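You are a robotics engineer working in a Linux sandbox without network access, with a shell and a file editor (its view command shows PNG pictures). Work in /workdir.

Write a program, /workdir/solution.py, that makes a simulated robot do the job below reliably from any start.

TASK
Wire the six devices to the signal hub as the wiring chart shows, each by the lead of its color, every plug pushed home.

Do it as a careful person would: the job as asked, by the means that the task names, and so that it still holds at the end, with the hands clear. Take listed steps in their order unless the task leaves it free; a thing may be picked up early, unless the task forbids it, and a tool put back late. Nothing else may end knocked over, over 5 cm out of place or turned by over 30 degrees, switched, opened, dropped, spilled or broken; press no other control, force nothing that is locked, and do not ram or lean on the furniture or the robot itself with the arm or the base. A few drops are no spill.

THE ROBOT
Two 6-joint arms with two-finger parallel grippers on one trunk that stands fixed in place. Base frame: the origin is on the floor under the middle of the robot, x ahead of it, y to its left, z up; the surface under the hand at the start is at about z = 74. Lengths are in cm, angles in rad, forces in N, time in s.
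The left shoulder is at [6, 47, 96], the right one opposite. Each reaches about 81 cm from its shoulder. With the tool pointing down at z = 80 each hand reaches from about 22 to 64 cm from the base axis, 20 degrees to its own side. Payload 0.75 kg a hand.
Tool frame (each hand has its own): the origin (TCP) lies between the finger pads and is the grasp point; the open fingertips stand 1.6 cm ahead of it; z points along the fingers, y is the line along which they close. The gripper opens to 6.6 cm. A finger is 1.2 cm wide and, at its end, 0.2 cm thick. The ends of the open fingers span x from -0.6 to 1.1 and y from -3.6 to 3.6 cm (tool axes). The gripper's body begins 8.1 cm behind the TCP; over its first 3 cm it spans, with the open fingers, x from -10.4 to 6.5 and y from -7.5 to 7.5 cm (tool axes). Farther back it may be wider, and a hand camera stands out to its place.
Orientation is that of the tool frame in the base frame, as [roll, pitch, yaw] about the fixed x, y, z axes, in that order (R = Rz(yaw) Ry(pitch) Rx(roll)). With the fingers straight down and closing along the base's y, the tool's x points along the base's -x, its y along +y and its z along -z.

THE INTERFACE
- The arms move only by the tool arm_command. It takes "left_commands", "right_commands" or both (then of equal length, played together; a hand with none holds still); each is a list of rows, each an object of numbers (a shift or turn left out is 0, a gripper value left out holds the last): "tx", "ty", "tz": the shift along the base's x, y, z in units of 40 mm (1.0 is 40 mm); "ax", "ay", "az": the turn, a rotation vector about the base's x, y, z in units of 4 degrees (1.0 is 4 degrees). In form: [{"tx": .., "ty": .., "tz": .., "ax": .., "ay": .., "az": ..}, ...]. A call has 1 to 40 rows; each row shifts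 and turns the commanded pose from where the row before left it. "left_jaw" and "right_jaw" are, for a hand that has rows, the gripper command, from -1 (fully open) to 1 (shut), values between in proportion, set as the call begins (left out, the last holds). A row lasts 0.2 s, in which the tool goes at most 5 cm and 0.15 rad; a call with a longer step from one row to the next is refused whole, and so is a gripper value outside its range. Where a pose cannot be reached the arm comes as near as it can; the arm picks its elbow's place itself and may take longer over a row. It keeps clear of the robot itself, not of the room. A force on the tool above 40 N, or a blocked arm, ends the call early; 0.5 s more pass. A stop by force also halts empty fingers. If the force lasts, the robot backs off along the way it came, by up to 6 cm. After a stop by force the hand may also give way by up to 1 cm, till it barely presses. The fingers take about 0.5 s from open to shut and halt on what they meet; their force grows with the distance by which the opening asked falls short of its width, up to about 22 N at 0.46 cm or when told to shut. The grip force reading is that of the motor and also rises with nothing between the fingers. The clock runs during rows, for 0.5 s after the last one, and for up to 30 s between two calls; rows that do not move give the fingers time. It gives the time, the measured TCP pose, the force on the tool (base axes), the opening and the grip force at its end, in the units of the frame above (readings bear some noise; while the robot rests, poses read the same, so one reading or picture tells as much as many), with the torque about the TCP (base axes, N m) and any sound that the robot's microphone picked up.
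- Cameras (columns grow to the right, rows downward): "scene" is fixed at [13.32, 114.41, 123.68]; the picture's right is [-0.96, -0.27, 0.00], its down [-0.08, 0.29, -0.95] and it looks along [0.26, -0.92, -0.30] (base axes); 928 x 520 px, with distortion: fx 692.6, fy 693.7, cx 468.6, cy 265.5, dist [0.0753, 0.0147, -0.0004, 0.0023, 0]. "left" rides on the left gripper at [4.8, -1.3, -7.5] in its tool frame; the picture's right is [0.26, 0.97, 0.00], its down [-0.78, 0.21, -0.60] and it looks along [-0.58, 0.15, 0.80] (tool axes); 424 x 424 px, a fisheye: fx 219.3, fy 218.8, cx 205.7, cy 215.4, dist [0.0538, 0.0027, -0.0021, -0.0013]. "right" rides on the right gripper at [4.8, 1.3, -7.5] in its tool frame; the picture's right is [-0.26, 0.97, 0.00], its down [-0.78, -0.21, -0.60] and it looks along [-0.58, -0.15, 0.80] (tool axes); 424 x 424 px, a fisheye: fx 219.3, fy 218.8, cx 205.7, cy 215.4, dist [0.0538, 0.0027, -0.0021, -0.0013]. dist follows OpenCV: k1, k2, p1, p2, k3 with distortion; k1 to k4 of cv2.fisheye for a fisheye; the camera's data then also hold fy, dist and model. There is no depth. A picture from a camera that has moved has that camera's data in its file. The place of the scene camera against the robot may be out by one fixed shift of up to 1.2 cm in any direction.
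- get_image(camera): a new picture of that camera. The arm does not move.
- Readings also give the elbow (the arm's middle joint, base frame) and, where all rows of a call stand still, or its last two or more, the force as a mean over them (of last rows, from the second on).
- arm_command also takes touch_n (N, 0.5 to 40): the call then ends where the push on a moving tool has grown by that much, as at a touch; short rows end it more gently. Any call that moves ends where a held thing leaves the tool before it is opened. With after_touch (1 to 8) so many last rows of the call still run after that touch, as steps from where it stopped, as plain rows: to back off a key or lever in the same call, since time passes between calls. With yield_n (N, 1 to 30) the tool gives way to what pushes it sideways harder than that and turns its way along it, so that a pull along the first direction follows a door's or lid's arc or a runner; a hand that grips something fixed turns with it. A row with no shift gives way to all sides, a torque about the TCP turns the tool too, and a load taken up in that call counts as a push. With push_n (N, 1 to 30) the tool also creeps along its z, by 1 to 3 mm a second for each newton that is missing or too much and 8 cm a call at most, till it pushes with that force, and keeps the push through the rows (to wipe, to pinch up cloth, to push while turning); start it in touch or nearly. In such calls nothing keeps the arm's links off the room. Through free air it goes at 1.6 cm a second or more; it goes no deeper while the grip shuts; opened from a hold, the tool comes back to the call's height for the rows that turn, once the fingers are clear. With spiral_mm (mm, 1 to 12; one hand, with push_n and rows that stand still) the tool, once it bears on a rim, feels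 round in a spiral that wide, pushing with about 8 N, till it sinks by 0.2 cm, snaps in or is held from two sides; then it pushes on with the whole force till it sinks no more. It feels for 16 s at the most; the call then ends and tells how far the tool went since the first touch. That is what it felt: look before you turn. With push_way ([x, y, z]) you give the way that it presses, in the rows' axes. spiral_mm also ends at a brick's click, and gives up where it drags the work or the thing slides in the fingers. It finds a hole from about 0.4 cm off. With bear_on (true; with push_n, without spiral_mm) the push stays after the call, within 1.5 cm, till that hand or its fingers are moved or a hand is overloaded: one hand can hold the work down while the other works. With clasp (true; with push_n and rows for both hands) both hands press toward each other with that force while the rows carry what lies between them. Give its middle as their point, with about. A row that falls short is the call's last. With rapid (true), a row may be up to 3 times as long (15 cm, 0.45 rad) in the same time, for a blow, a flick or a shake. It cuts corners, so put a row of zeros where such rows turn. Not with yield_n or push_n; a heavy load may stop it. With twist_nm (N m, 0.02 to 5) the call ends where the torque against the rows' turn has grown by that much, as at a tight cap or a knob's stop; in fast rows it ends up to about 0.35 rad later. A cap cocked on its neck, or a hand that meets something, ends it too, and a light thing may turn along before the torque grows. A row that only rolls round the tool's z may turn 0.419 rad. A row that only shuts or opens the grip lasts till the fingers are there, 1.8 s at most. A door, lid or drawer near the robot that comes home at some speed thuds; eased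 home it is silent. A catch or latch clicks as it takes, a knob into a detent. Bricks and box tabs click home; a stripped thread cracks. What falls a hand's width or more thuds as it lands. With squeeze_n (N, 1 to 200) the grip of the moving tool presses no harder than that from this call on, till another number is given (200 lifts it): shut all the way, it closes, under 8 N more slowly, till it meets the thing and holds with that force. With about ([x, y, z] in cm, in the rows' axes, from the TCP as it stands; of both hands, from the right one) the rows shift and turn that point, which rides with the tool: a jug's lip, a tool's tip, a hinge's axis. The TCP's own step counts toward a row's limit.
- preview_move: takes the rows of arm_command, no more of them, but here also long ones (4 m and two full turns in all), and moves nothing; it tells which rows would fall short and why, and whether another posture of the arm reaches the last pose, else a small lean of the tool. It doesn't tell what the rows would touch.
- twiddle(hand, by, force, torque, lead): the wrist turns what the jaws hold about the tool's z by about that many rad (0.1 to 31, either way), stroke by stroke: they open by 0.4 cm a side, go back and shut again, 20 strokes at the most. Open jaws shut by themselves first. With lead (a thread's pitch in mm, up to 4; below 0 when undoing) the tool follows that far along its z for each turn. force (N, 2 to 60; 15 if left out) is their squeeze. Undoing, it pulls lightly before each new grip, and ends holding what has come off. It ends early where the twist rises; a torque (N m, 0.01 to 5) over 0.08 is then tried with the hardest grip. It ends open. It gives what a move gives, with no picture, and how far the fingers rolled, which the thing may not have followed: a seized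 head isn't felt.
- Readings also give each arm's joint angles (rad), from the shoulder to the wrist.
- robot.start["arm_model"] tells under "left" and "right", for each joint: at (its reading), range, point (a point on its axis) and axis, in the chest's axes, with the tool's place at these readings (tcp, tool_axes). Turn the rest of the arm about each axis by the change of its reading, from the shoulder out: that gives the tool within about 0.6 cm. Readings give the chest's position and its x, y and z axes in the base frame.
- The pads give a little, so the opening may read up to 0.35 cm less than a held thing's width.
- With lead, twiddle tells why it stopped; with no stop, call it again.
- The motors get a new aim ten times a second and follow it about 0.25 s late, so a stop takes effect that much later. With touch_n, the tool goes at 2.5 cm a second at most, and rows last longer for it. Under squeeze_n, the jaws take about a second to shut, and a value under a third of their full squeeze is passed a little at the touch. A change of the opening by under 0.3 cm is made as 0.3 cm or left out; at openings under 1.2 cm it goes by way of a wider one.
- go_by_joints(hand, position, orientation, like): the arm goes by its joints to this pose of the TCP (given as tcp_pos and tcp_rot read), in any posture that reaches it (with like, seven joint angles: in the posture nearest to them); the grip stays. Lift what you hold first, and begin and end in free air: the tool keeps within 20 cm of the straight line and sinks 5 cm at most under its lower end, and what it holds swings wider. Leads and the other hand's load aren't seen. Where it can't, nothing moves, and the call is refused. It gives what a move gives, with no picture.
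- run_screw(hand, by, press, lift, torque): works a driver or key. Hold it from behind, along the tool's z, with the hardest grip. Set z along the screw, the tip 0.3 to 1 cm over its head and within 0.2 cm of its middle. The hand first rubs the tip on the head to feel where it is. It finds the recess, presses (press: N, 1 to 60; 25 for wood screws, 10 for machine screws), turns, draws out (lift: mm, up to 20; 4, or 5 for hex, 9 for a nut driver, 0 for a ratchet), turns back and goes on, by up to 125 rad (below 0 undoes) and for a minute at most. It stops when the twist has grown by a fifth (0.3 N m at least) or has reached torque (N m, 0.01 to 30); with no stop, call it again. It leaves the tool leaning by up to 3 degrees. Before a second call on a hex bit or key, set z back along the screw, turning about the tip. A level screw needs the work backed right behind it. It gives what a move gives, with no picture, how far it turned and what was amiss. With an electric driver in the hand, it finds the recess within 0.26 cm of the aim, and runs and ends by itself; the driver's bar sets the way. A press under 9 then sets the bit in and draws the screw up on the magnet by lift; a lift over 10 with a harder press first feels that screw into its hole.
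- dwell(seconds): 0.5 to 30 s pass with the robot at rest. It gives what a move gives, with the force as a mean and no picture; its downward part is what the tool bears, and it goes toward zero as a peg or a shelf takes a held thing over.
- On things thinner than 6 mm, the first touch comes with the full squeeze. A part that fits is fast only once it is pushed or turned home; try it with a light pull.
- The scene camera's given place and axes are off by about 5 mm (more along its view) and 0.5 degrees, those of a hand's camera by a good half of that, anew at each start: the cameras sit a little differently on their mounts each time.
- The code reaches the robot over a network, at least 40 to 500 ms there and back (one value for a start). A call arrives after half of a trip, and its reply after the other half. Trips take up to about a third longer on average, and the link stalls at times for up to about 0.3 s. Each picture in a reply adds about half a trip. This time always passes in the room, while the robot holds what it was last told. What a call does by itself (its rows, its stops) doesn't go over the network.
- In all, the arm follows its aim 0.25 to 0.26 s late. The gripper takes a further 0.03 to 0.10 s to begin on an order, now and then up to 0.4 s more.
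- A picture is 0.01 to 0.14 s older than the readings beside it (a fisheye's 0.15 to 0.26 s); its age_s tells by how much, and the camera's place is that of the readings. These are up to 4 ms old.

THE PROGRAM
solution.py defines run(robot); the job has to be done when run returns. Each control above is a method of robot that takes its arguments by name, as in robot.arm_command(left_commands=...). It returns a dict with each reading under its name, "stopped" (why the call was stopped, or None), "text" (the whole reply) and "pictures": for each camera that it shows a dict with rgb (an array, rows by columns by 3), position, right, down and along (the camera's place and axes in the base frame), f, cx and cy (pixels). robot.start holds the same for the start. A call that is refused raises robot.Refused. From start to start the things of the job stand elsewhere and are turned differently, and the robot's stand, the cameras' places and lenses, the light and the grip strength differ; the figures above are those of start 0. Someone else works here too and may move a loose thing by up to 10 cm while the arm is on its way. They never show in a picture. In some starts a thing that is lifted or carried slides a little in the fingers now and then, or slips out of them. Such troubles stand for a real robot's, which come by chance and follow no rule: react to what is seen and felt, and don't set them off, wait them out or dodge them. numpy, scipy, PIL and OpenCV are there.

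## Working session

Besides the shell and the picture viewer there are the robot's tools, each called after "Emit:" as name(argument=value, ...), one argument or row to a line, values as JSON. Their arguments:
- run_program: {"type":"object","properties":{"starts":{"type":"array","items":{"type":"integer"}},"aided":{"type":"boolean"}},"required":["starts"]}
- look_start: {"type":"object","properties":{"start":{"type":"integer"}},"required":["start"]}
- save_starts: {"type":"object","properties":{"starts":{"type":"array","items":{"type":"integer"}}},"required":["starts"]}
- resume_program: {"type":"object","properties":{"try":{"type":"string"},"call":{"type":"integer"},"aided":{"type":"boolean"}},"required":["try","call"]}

Start 0 reads:
time: 0.0
left_tcp_pos: [27.18, 9.96, 106.34]
left_tcp_rot: [3.122, -0.012, 3.137]
left_force: [0.1, 0.9, 0.5]
left_wrist_torque: [0.02, -0.02, 0.0]
left_opening: 6.59
left_gripper_force: 0.1
left_joint angles: [1.051, 0.251, 0.0, 1.227, 0.002, 1.684, 1.045]
left_elbow: [12.61, 35.5, 123.61]
right_tcp_pos: [30.56, -17.86, 112.29]
right_tcp_rot: [-3.126, -0.012, -3.138]
right_force: [0.3, -0.4, -0.6]
right_wrist_torque: [-0.01, 0.0, 0.03]
right_opening: 6.59
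right_gripper_force: 0.0
right_joint angles: [0.871, 0.115, 0.0, 1.215, 0.0, 1.833, 0.866]
right_elbow: [12.0, -39.79, 125.1]
chest position: [0.02, -0.01, 96.02]
chest axes: [[1.0, -0.0002, 0.0], [0.0002, 1.0, 0.0], [0.0, 0.0, 1.0]]
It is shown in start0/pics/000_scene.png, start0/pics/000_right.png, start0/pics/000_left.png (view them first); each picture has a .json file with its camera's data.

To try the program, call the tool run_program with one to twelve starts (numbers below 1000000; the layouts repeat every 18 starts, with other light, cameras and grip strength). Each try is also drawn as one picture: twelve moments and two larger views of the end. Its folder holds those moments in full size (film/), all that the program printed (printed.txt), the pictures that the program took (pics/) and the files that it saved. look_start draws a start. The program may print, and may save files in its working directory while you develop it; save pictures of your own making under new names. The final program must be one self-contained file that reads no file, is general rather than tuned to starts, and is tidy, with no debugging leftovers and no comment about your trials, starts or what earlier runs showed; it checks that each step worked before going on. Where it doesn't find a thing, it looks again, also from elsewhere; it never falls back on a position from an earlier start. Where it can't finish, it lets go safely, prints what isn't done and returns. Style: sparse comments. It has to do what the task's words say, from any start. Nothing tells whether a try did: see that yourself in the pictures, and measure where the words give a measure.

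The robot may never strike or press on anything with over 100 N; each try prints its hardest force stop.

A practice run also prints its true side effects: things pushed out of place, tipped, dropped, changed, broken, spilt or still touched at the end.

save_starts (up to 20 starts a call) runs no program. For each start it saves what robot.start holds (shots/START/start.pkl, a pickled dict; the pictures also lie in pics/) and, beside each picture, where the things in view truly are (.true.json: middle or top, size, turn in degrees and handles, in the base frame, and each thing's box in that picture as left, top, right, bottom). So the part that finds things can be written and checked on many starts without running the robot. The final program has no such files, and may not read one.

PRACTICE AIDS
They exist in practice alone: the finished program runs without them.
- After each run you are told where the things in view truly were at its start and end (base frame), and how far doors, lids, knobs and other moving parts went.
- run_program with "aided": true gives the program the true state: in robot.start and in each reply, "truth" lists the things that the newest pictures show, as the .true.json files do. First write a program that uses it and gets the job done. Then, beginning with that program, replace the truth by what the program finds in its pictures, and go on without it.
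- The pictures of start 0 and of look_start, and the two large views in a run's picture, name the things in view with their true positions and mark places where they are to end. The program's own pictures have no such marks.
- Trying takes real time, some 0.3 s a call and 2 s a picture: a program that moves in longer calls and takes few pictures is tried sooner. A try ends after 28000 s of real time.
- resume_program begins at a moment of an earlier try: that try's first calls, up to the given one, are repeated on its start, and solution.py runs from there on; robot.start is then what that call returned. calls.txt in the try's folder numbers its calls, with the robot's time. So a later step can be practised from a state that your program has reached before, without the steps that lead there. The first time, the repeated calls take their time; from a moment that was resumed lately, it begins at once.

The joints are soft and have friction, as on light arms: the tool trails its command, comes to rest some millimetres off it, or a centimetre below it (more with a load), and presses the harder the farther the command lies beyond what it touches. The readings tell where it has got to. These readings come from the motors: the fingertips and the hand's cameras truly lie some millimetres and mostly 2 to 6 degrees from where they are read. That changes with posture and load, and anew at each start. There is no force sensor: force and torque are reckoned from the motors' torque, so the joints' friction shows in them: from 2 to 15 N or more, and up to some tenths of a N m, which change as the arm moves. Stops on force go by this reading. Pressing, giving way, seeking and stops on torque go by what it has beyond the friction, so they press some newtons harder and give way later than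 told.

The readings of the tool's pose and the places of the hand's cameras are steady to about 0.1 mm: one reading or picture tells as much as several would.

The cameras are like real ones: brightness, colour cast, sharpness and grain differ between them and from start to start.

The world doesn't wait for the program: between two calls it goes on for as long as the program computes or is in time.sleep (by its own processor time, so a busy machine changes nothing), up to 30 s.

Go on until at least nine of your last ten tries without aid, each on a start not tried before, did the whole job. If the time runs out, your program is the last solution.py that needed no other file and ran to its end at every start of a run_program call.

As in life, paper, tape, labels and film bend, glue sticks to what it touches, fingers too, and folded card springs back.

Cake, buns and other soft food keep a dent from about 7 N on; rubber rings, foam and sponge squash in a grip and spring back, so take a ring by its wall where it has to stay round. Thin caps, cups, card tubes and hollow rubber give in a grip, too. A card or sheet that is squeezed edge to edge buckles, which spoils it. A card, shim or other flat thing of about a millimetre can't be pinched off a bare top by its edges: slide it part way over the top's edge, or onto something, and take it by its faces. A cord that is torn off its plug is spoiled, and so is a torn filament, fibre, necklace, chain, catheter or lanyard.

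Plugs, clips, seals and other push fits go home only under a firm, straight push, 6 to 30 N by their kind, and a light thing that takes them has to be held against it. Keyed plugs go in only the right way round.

```bash
cd /workdir; ls -laR . | head -50; cat start0/pics/*.json; nproc; free -g; python3 -c "import cv2, scipy, numpy; print(cv2.__version__, scipy.__version__, numpy.__version__)"; pip list 2>/dev/null
```

```text
.:
total 16
drwxr-xr-x  4 agent agent 4096 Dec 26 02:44 .
drwxr-xr-x 22 root  root  4096 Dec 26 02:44 ..
drwxr-xr-x  2 agent agent 4096 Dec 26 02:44 pics
drwxr-xr-x  3 agent agent 4096 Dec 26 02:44 start0

./pics:
total 8
drwxr-xr-x 2 agent agent 4096 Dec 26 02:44 .
drwxr-xr-x 4 agent agent 4096 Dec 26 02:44 ..

./start0:
total 12
drwxr-xr-x 3 agent agent 4096 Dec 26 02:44 .
drwxr-xr-x 4 agent agent 4096 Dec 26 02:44 ..
drwxr-xr-x 2 agent agent 4096 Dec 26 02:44 pics

./start0/pics:
total 1084
drwxr-xr-x 2 agent agent   4096 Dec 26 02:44 .
drwxr-xr-x 3 agent agent   4096 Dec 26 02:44 ..
-rw-r--r-- 1 agent agent    271 Jan  1  1970 000_left.json
-rw-r--r-- 1 agent agent 244398 Jan  1  1970 000_left.png
-rw-r--r-- 1 agent agent    275 Jan  1  1970 000_right.json
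-rw-r--r-- 1 agent agent 245716 Jan  1  1970 000_right.png
-rw-r--r-- 1 agent agent    275 Jan  1  1970 000_scene.json
-rw-r--r-- 1 agent agent 597732 Jan  1  1970 000_scene.png
{"position": [22.52, 8.59, 113.99], "right": [-0.2496, 0.9681, 0.0212], "down": [0.783, 0.1889, 0.5927], "along": [0.5699, 0.1646, -0.8051], "f": 219.3, "cx": 205.7, "cy": 215.4, "fy": 218.8, "dist": [0.0538, 0.0027, -0.0021, -0.0013], "model": "fisheye", "age_s": 0.227}{"position": [25.68, -16.49, 119.77], "right": [0.2536, 0.9671, -0.018], "down": [0.7824, -0.1942, 0.5917], "along": [0.5689, -0.1641, -0.8059], "f": 219.3, "cx": 205.7, "cy": 215.4, "fy": 218.8, "dist": [0.0538, 0.0027, -0.0021, -0.0013], "model": "fisheye", "age_s": 0.232}{"position": [13.32, 114.41, 123.68], "right": [-0.963, -0.2696, 0.0], "down": [-0.0811, 0.2897, -0.9537], "along": [0.2571, -0.9184, -0.3008], "f": 692.6, "cx": 468.6, "cy": 265.5, "fy": 693.7, "dist": [0.0753, 0.0147, -0.0004, 0.0023, 0], "model": "radial", "age_s": 0.037}2
               total        used        free      shared  buff/cache   available
Mem:               3           0           3           0           0           3
Swap:              0           0           0
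4.12.0 1.16.1 2.3.5
```

View /workdir/start0/pics/000_scene.png

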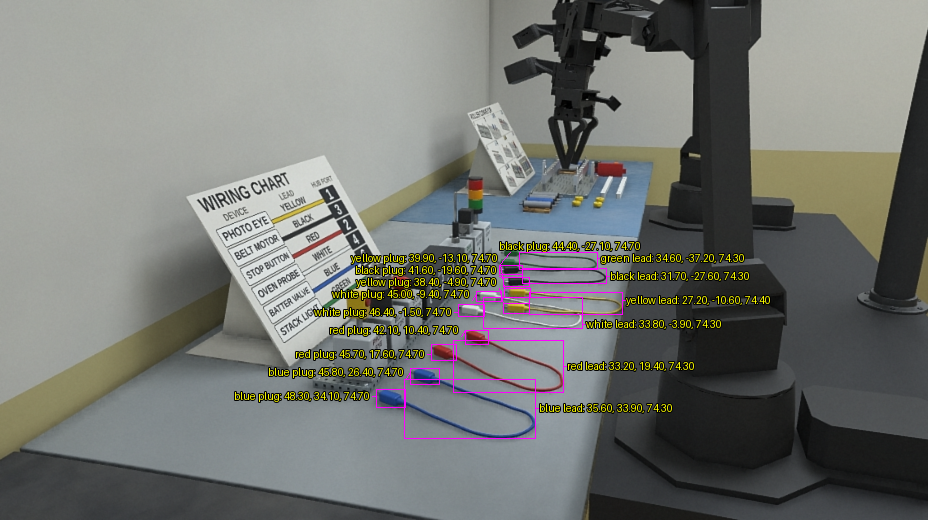

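View /workdir/start0/pics/000_right.png

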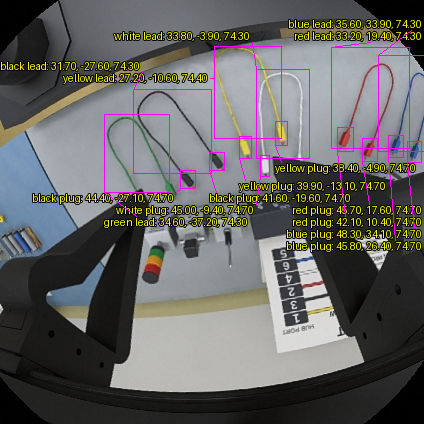

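View /workdir/start0/pics/000_left.png

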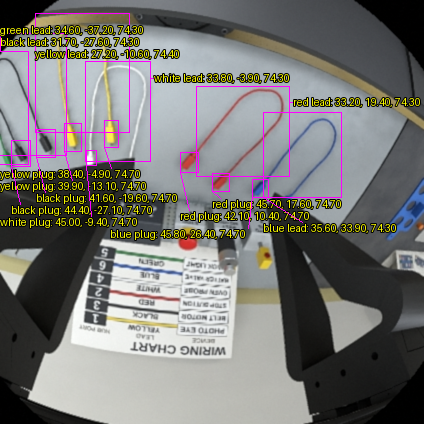

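Emit:
save_starts(
  starts=[0,1,2,3,4,5,6,7,8,9,10,11,12,13,14,15,16,17],
)

```text
shots/0: start.pkl, pics/000_scene.true.json, pics/000_right.true.json, pics/000_left.true.json
shots/1: start.pkl, pics/000_scene.true.json, pics/000_right.true.json, pics/000_left.true.json
shots/2: start.pkl, pics/000_scene.true.json, pics/000_right.true.json, pics/000_left.true.json
shots/3: start.pkl, pics/000_scene.true.json, pics/000_right.true.json, pics/000_left.true.json
shots/4: start.pkl, pics/000_scene.true.json, pics/000_right.true.json, pics/000_left.true.json
shots/5: start.pkl, pics/000_scene.true.json, pics/000_right.true.json, pics/000_left.true.json
shots/6: start.pkl, pics/000_scene.true.json, pics/000_right.true.json, pics/000_left.true.json
shots/7: start.pkl, pics/000_scene.true.json, pics/000_right.true.json, pics/000_left.true.json
shots/8: start.pkl, pics/000_scene.true.json, pics/000_right.true.json, pics/000_left.true.json
shots/9: start.pkl, pics/000_scene.true.json, pics/000_right.true.json, pics/000_left.true.json
shots/10: start.pkl, pics/000_scene.true.json, pics/000_right.true.json, pics/000_left.true.json
shots/11: start.pkl, pics/000_scene.true.json, pics/000_right.true.json, pics/000_left.true.json
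shots/12: start.pkl, pics/000_scene.true.json, pics/000_right.true.json, pics/000_left.true.json
shots/13: start.pkl, pics/000_scene.true.json, pics/000_right.true.json, pics/000_left.true.json
shots/14: start.pkl, pics/000_scene.true.json, pics/000_right.true.json, pics/000_left.true.json
shots/15: start.pkl, pics/000_scene.true.json, pics/000_right.true.json, pics/000_left.true.json
shots/16: start.pkl, pics/000_scene.true.json, pics/000_right.true.json, pics/000_left.true.json
shots/17: start.pkl, pics/000_scene.true.json, pics/000_right.true.json, pics/000_left.true.json
```

Emit:
look_start(
  start=1,
)

```text
time: 0.0
left_tcp_pos: [33.74, 10.58, 103.52]
left_tcp_rot: [3.124, -0.014, 3.138]
left_force: [-0.3, -0.1, -0.5]
left_wrist_torque: [0.05, 0.01, 0.03]
left_opening: 6.6
left_gripper_force: 0.1
left_joint angles: [0.92, 0.367, 0.0, 1.152, 0.002, 1.648, 0.916]
left_elbow: [15.9, 33.99, 121.9]
right_tcp_pos: [31.72, -15.59, 102.79]
right_tcp_rot: [-3.13, -0.012, -3.138]
right_force: [0.3, -0.7, -0.2]
right_wrist_torque: [-0.01, 0.02, -0.01]
right_opening: 6.6
right_gripper_force: 0.1
right_joint angles: [0.883, 0.173, 0.0, 1.457, 0.002, 1.531, 0.88]
right_elbow: [13.0, -38.5, 124.52]
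chest position: [-0.0, 0.01, 95.99]
chest axes: [[1.0, 0.0, 0.0], [0.0, 1.0, 0.0], [0.0, 0.0, 1.0]]
pictures: runs/002_start1/pics/000_scene.png, runs/002_start1/pics/000_right.png, runs/002_start1/pics/000_left.png
```

```bash
cd /workdir; ls -R shots/0; cat shots/0/pics/000_scene.true.json; echo; cat shots/0/pics/000_left.true.json; python3 -c "
import pickle
d=pickle.load(open('shots/0/start.pkl','rb'))
for k,v in d.items():
    if k=='pictures':
        for c,p in v.items(): print(c,{a:b for a,b in p.items() if a!='rgb'})
    else: print(k,repr(v))
"
```

```text
shots/0:
pics
start.pkl

shots/0/pics:
000_left.json
000_left.png
000_left.true.json
000_right.json
000_right.png
000_right.true.json
000_scene.json
000_scene.png
000_scene.true.json
{"time_s": 0.0, "things": [{"name": "yellow lead", "centre": [27.2, -10.6, 74.4], "corners": [[37.6, -13.4, 74.7], [36.0, -5.0, 74.7], [20.7, -8.2, 74.4], [20.8, -14.7, 74.2]], "top_z": 74.7, "box": [529, 292, 622, 314]}, {"name": "yellow plug", "centre": [38.4, -4.9, 74.7], "size": [1.5, 1.5, 5.2], "yaw": -86.0, "tilt": 90, "foot_top_z": [74.0, 75.5], "box": [503, 303, 529, 313]}, {"name": "yellow plug", "centre": [39.9, -13.1, 74.7], "size": [1.5, 1.5, 5.2], "yaw": -81.0, "tilt": 90, "foot_top_z": [74.0, 75.5], "box": [504, 288, 530, 297]}, {"name": "black lead", "centre": [31.7, -27.6, 74.3], "corners": [[42.2, -27.9, 74.7], [39.4, -20.4, 74.7], [24.2, -27.2, 74.2], [26.7, -32.8, 74.2]], "top_z": 74.7, "box": [522, 268, 606, 283]}, {"name": "black plug", "centre": [41.6, -19.6, 74.7], "size": [1.5, 1.5, 5.2], "yaw": -70.0, "tilt": 90, "foot_top_z": [74.0, 75.5], "box": [503, 277, 529, 286]}, {"name": "black plug", "centre": [44.4, -27.1, 74.7], "size": [1.5, 1.5, 5.2], "yaw": -70.0, "tilt": 90, "foot_top_z": [74.0, 75.5], "box":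 [499, 265, 522, 274]}, {"name": "red lead", "centre": [33.2, 19.4, 74.3], "corners": [[43.6, 18.6, 74.7], [27.9, 24.9, 74.2], [26.2, 19.7, 74.2], [40.0, 11.5, 74.7]], "top_z": 74.7, "box": [453, 340, 563, 392]}, {"name": "red plug", "centre": [45.7, 17.6, 74.7], "size": [1.5, 1.5, 5.2], "yaw": -117.0, "tilt": 90, "foot_top_z": [74.0, 75.5], "box": [431, 344, 456, 360]}, {"name": "red plug", "centre": [42.1, 10.4, 74.7], "size": [1.5, 1.5, 5.2], "yaw": -117.0, "tilt": 90, "foot_top_z": [74.0, 75.5], "box": [465, 330, 488, 344]}, {"name": "white lead", "centre": [33.8, -3.9, 74.3], "corners": [[44.0, -1.2, 74.7], [27.4, 0.1, 74.2], [26.8, -6.0, 74.2], [42.6, -9.3, 74.7]], "top_z": 74.7, "box": [483, 297, 582, 328]}, {"name": "white plug", "centre": [46.4, -1.5, 74.7], "size": [1.5, 1.5, 5.2], "yaw": -97.0, "tilt": 90, "foot_top_z": [74.0, 75.5], "box": [458, 304, 484, 316]}, {"name": "white plug", "centre": [45.0, -9.4, 74.7], "size": [1.5, 1.5, 5.2], "yaw": -92.0, "tilt": 90, "foot_top_z": [74.0, 75.5], "box": [476, 291, 501, 301]}, {"name": "blue lead", "centre": [35.6, 33.9, 74.3], "corners": [[46.0, 34.8, 74.7], [29.7, 38.2, 74.2], [27.9, 33.2, 74.2], [43.6, 27.2, 74.7]], "top_z": 74.7, "box": [404, 379, 535, 438]}, {"name": "blue plug", "centre": [48.3, 34.1, 74.7], "size": [1.5, 1.5, 5.2], "yaw": -108.0, "tilt": 90, "foot_top_z": [74.0, 75.5], "box": [376, 389, 405, 407]}, {"name": "blue plug", "centre": [45.8, 26.4, 74.7], "size": [1.5, 1.5, 5.2], "yaw": -108.0, "tilt": 90, "foot_top_z": [74.0, 75.5], "box": [410, 368, 439, 384]}, {"name": "green lead", "centre": [34.6, -37.2, 74.3], "corners": [[44.7, -40.0, 74.7], [43.8, -32.0, 74.7], [27.4, -35.1, 74.2], [28.5, -41.1, 74.2]], "top_z": 74.7, "box": [519, 252, 597, 269]}]}
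{"time_s": 0.0, "things": [{"name": "yellow lead", "centre": [27.2, -10.6, 74.4], "corners": [[37.6, -13.4, 74.7], [36.0, -5.0, 74.7], [20.7, -8.2, 74.4], [20.8, -14.7, 74.2]], "top_z": 74.7, "box": [35, 13, 129, 132]}, {"name": "yellow plug", "centre": [38.4, -4.9, 74.7], "size": [1.5, 1.5, 5.2], "yaw": -86.0, "tilt": 90, "foot_top_z": [74.0, 75.5], "box": [104, 120, 118, 147]}, {"name": "yellow plug", "centre": [39.9, -13.1, 74.7], "size": [1.5, 1.5, 5.2], "yaw": -81.0, "tilt": 90, "foot_top_z": [74.0, 75.5], "box": [64, 123, 81, 151]}, {"name": "black lead", "centre": [31.7, -27.6, 74.3], "corners": [[42.2, -27.9, 74.7], [39.4, -20.4, 74.7], [24.2, -27.2, 74.2], [26.7, -32.8, 74.2]], "top_z": 74.7, "box": [-32, 33, 66, 155]}, {"name": "black plug", "centre": [41.6, -19.6, 74.7], "size": [1.5, 1.5, 5.2], "yaw": -70.0, "tilt": 90, "foot_top_z": [74.0, 75.5], "box": [36, 129, 55, 157]}, {"name": "black plug", "centre": [44.4, -27.1, 74.7], "size": [1.5, 1.5, 5.2], "yaw": -70.0, "tilt": 90, "foot_top_z": [74.0, 75.5], "box": [11, 140, 30, 166]}, {"name": "red lead", "centre": [33.2, 19.4, 74.3], "corners": [[43.6, 18.6, 74.7], [27.9, 24.9, 74.2], [26.2, 19.7, 74.2], [40.0, 11.5, 74.7]], "top_z": 74.7, "box": [196, 86, 289, 176]}, {"name": "red plug", "centre": [45.7, 17.6, 74.7], "size": [1.5, 1.5, 5.2], "yaw": -117.0, "tilt": 90, "foot_top_z": [74.0, 75.5], "box": [212, 173, 229, 191]}, {"name": "red plug", "centre": [42.1, 10.4, 74.7], "size": [1.5, 1.5, 5.2], "yaw": -117.0, "tilt": 90, "foot_top_z": [74.0, 75.5], "box": [180, 152, 198, 172]}, {"name": "white lead", "centre": [33.8, -3.9, 74.3], "corners": [[44.0, -1.2, 74.7], [27.4, 0.1, 74.2], [26.8, -6.0, 74.2], [42.6, -9.3, 74.7]], "top_z": 74.7, "box": [85, 61, 150, 161]}, {"name": "white plug", "centre": [46.4, -1.5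, 74.7], "size": [1.5, 1.5, 5.2], "yaw": -97.0, "tilt": 90, "foot_top_z": [74.0, 75.5]}, {"name": "white plug", "centre": [45.0, -9.4, 74.7], "size": [1.5, 1.5, 5.2], "yaw": -92.0, "tilt": 90, "foot_top_z": [74.0, 75.5], "box": [86, 150, 96, 165]}, {"name": "blue lead", "centre": [35.6, 33.9, 74.3], "corners": [[46.0, 34.8, 74.7], [29.7, 38.2, 74.2], [27.9, 33.2, 74.2], [43.6, 27.2, 74.7]], "top_z": 74.7, "box": [263, 112, 341, 197]}, {"name": "blue plug", "centre": [48.3, 34.1, 74.7], "size": [1.5, 1.5, 5.2], "yaw": -108.0, "tilt": 90, "foot_top_z": [74.0, 75.5]}, {"name": "blue plug", "centre": [45.8, 26.4, 74.7], "size": [1.5, 1.5, 5.2], "yaw": -108.0, "tilt": 90, "foot_top_z": [74.0, 75.5], "box": [252, 179, 268, 197]}, {"name": "green lead", "centre": [34.6, -37.2, 74.3], "corners": [[44.7, -40.0, 74.7], [43.8, -32.0, 74.7], [27.4, -35.1, 74.2], [28.5, -41.1, 74.2]], "top_z": 74.7, "box": [-53, 51, 28, 164]}]}stopped None
text 'time: 0.0\nleft_tcp_pos: [27.18, 9.96, 106.34]\nleft_tcp_rot: [3.122, -0.012, 3.137]\nleft_force: [0.1, 0.9, 0.5]\nleft_wrist_torque: [0.02, -0.02, 0.0]\nleft_opening: 6.59\nleft_gripper_force: 0.1\nleft_joint angles: [1.051, 0.251, 0.0, 1.227, 0.002, 1.684, 1.045]\nleft_elbow: [12.61, 35.5, 123.61]\nright_tcp_pos: [30.56, -17.86, 112.29]\nright_tcp_rot: [-3.126, -0.012, -3.138]\nright_force: [0.3, -0.4, -0.6]\nright_wrist_torque: [-0.01, 0.0, 0.03]\nright_opening: 6.59\nright_gripper_force: 0.0\nright_joint angles: [0.871, 0.115, 0.0, 1.215, 0.0, 1.833, 0.866]\nright_elbow: [12.0, -39.79, 125.1]\nchest position: [0.02, -0.01, 96.02]\nchest axes: [[1.0, -0.0002, 0.0], [0.0002, 1.0, 0.0], [0.0, 0.0, 1.0]]'
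time 0.0
left_tcp_pos [27.18, 9.96, 106.34]
left_tcp_rot [3.122, -0.012, 3.137]
left_force [0.1, 0.9, 0.5]
left_wrist_torque [0.02, -0.02, 0.0]
left_opening 6.59
left_gripper_force 0.1
left_joint angles [1.051, 0.251, 0.0, 1.227, 0.002, 1.684, 1.045]
left_elbow [12.61, 35.5, 123.61]
right_tcp_pos [30.56, -17.86, 112.29]
right_tcp_rot [-3.126, -0.012, -3.138]
right_force [0.3, -0.4, -0.6]
right_wrist_torque [-0.01, 0.0, 0.03]
right_opening 6.59
right_gripper_force 0.0
right_joint angles [0.871, 0.115, 0.0, 1.215, 0.0, 1.833, 0.866]
right_elbow [12.0, -39.79, 125.1]
chest position [0.02, -0.01, 96.02]
chest axes [[1.0, -0.0002, 0.0], [0.0002, 1.0, 0.0], [0.0, 0.0, 1.0]]
scene {'position': array([ 13.32, 114.41, 123.68]), 'right': array([-0.963 , -0.2696,  0.    ]), 'down': array([-0.0811,  0.2897, -0.9537]), 'along': array([ 0.2571, -0.9184, -0.3008]), 'f': 692.6, 'cx': 468.6, 'cy': 265.5, 'fy': 693.7, 'dist': array([ 0.0753,  0.0147, -0.0004,  0.0023,  0.    ]), 'model': 'radial', 'age_s': 0.037}
right {'position': array([ 25.68, -16.49, 119.77]), 'right': array([ 0.2536,  0.9671, -0.018 ]), 'down': array([ 0.7824, -0.1942,  0.5917]), 'along': array([ 0.5689, -0.1641, -0.8059]), 'f': 219.3, 'cx': 205.7, 'cy': 215.4, 'fy': 218.8, 'dist': array([ 0.0538,  0.0027, -0.0021, -0.0013]), 'model': 'fisheye', 'age_s': 0.232}
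left {'position': array([ 22.52,   8.59, 113.99]), 'right': array([-0.2496,  0.9681,  0.0212]), 'down': array([0.783 , 0.1889, 0.5927]), 'along': array([ 0.5699,  0.1646, -0.8051]), 'f': 219.3, 'cx': 205.7, 'cy': 215.4, 'fy': 218.8, 'dist': array([ 0.0538,  0.0027, -0.0021, -0.0013]), 'model': 'fisheye', 'age_s': 0.227}
arm_model {'left': {'at': [1.05104, 0.25185, 0.0, 1.22749, 0.0014, 1.68477, 1.0451], 'range': [[-3.05433, 3.05433], [-1.81514, 1.22173], [0.0, 0.0], [0.03491, 3.10669], [-3.05433, 3.05433], [-1.8326, 2.19911], [-3.05433, 3.05433]], 'point': [[6.0, 47.0, -4.8], [6.0, 47.0, 0.0], [6.0, 47.0, 0.0], [12.58, 35.51, 27.57], [22.47, 18.22, 29.39], [27.42, 9.58, 30.31], [27.29, 9.78, 19.84]], 'axis': [[0.0, 0.0, -1.0], [0.8679, 0.4967, 0.0], [0.0, 0.0, 0.0], [0.8679, 0.4967, 0.0], [-0.4947, 0.8643, -0.0912], [0.868, 0.4966, -0.0014], [0.0125, -0.0189, 0.9997]], 'slides': [False, False, False, False, False, False, False], 'tcp': [27.18, 9.95, 10.34], 'tool_axes': [[-0.9999, 0.0051, 0.0118], [0.0053, 0.9998, 0.0188], [-0.0117, 0.0189, -0.9998]]}, 'right': {'at': [0.87074, 0.11589, 0.0, 1.2144, -0.00052, 1.83207, 0.86603], 'range': [[-3.05433, 3.05433], [-1.81514, 1.22173], [0.0, 0.0], [0.03491, 3.10669], [-3.05433, 3.05433], [-1.8326, 2.19911], [-3.05433, 3.05433]], 'point': [[6.0, -47.0, -4.81], [6.0, -47.0, 0.0], [6.0, -47.0, 0.0], [12.05, -39.82, 29.11], [24.56, -24.97, 33.87], [30.82, -17.54, 36.26], [30.68, -17.71, 25.78]], 'axis': [[0.0, 0.0, 1.0], [-0.7648, 0.6443, 0.0], [0.0, 0.0, 0.0], [-0.7648, 0.6443, 0.0], [0.6257, 0.7428, 0.2382], [-0.7647, 0.6444, -0.0006], [-0.013, -0.0163, -0.9998]], 'slides': [False, False, False, False, False, False, False], 'tcp': [30.57, -17.87, 16.29], 'tool_axes': [[-0.9999, -0.0036, 0.0122], [-0.0038, 0.9999, -0.0163], [-0.0122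, -0.0163, -0.9998]]}}
```

View /workdir/shots/0/pics/000_scene.png

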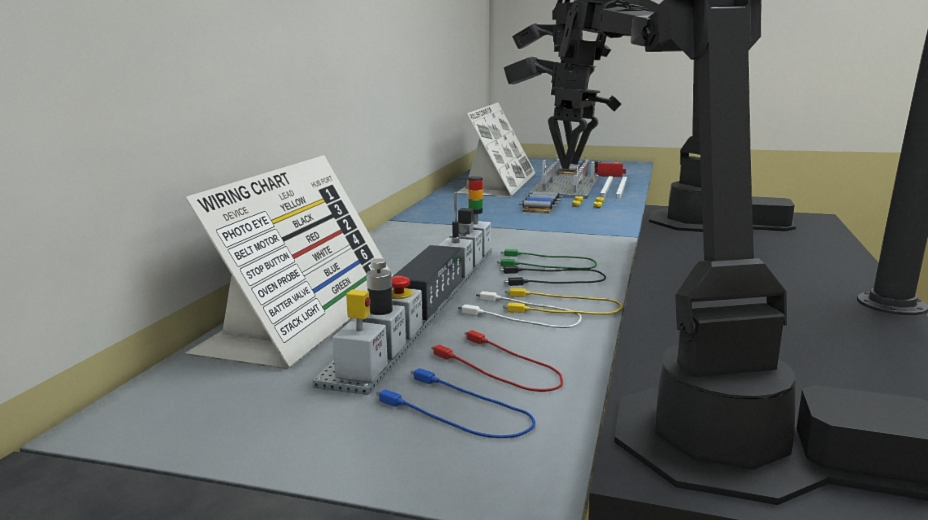

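```bash
cd /workdir; mkdir -p tmp; python3 -c "
from PIL import Image
for k in range(2):
    W=Image.new('RGB',(1800,1020))
    for i in range(9):
        im=Image.open(f'shots/{k*9+i}/pics/000_scene.png').resize((600,336),Image.LANCZOS)
        W.paste(im,((i%3)*600,(i//3)*340))
    W.save(f'tmp/sc{k}.png')
im=Image.open('shots/0/pics/000_scene.png').crop((280,160,640,450)).resize((1440,1160),Image.LANCZOS).save('tmp/z0.png')
W=Image.new('RGB',(1696,848))
W.paste(Image.open('shots/0/pics/000_left.png').resize((848,848),Image.LANCZOS).rotate(180),(0,0))
W.paste(Image.open('shots/0/pics/000_right.png').resize((848,848),Image.LANCZOS).rotate(180),(848,0))
W.save('tmp/h0.png')
"
```

```text
(no output)
```

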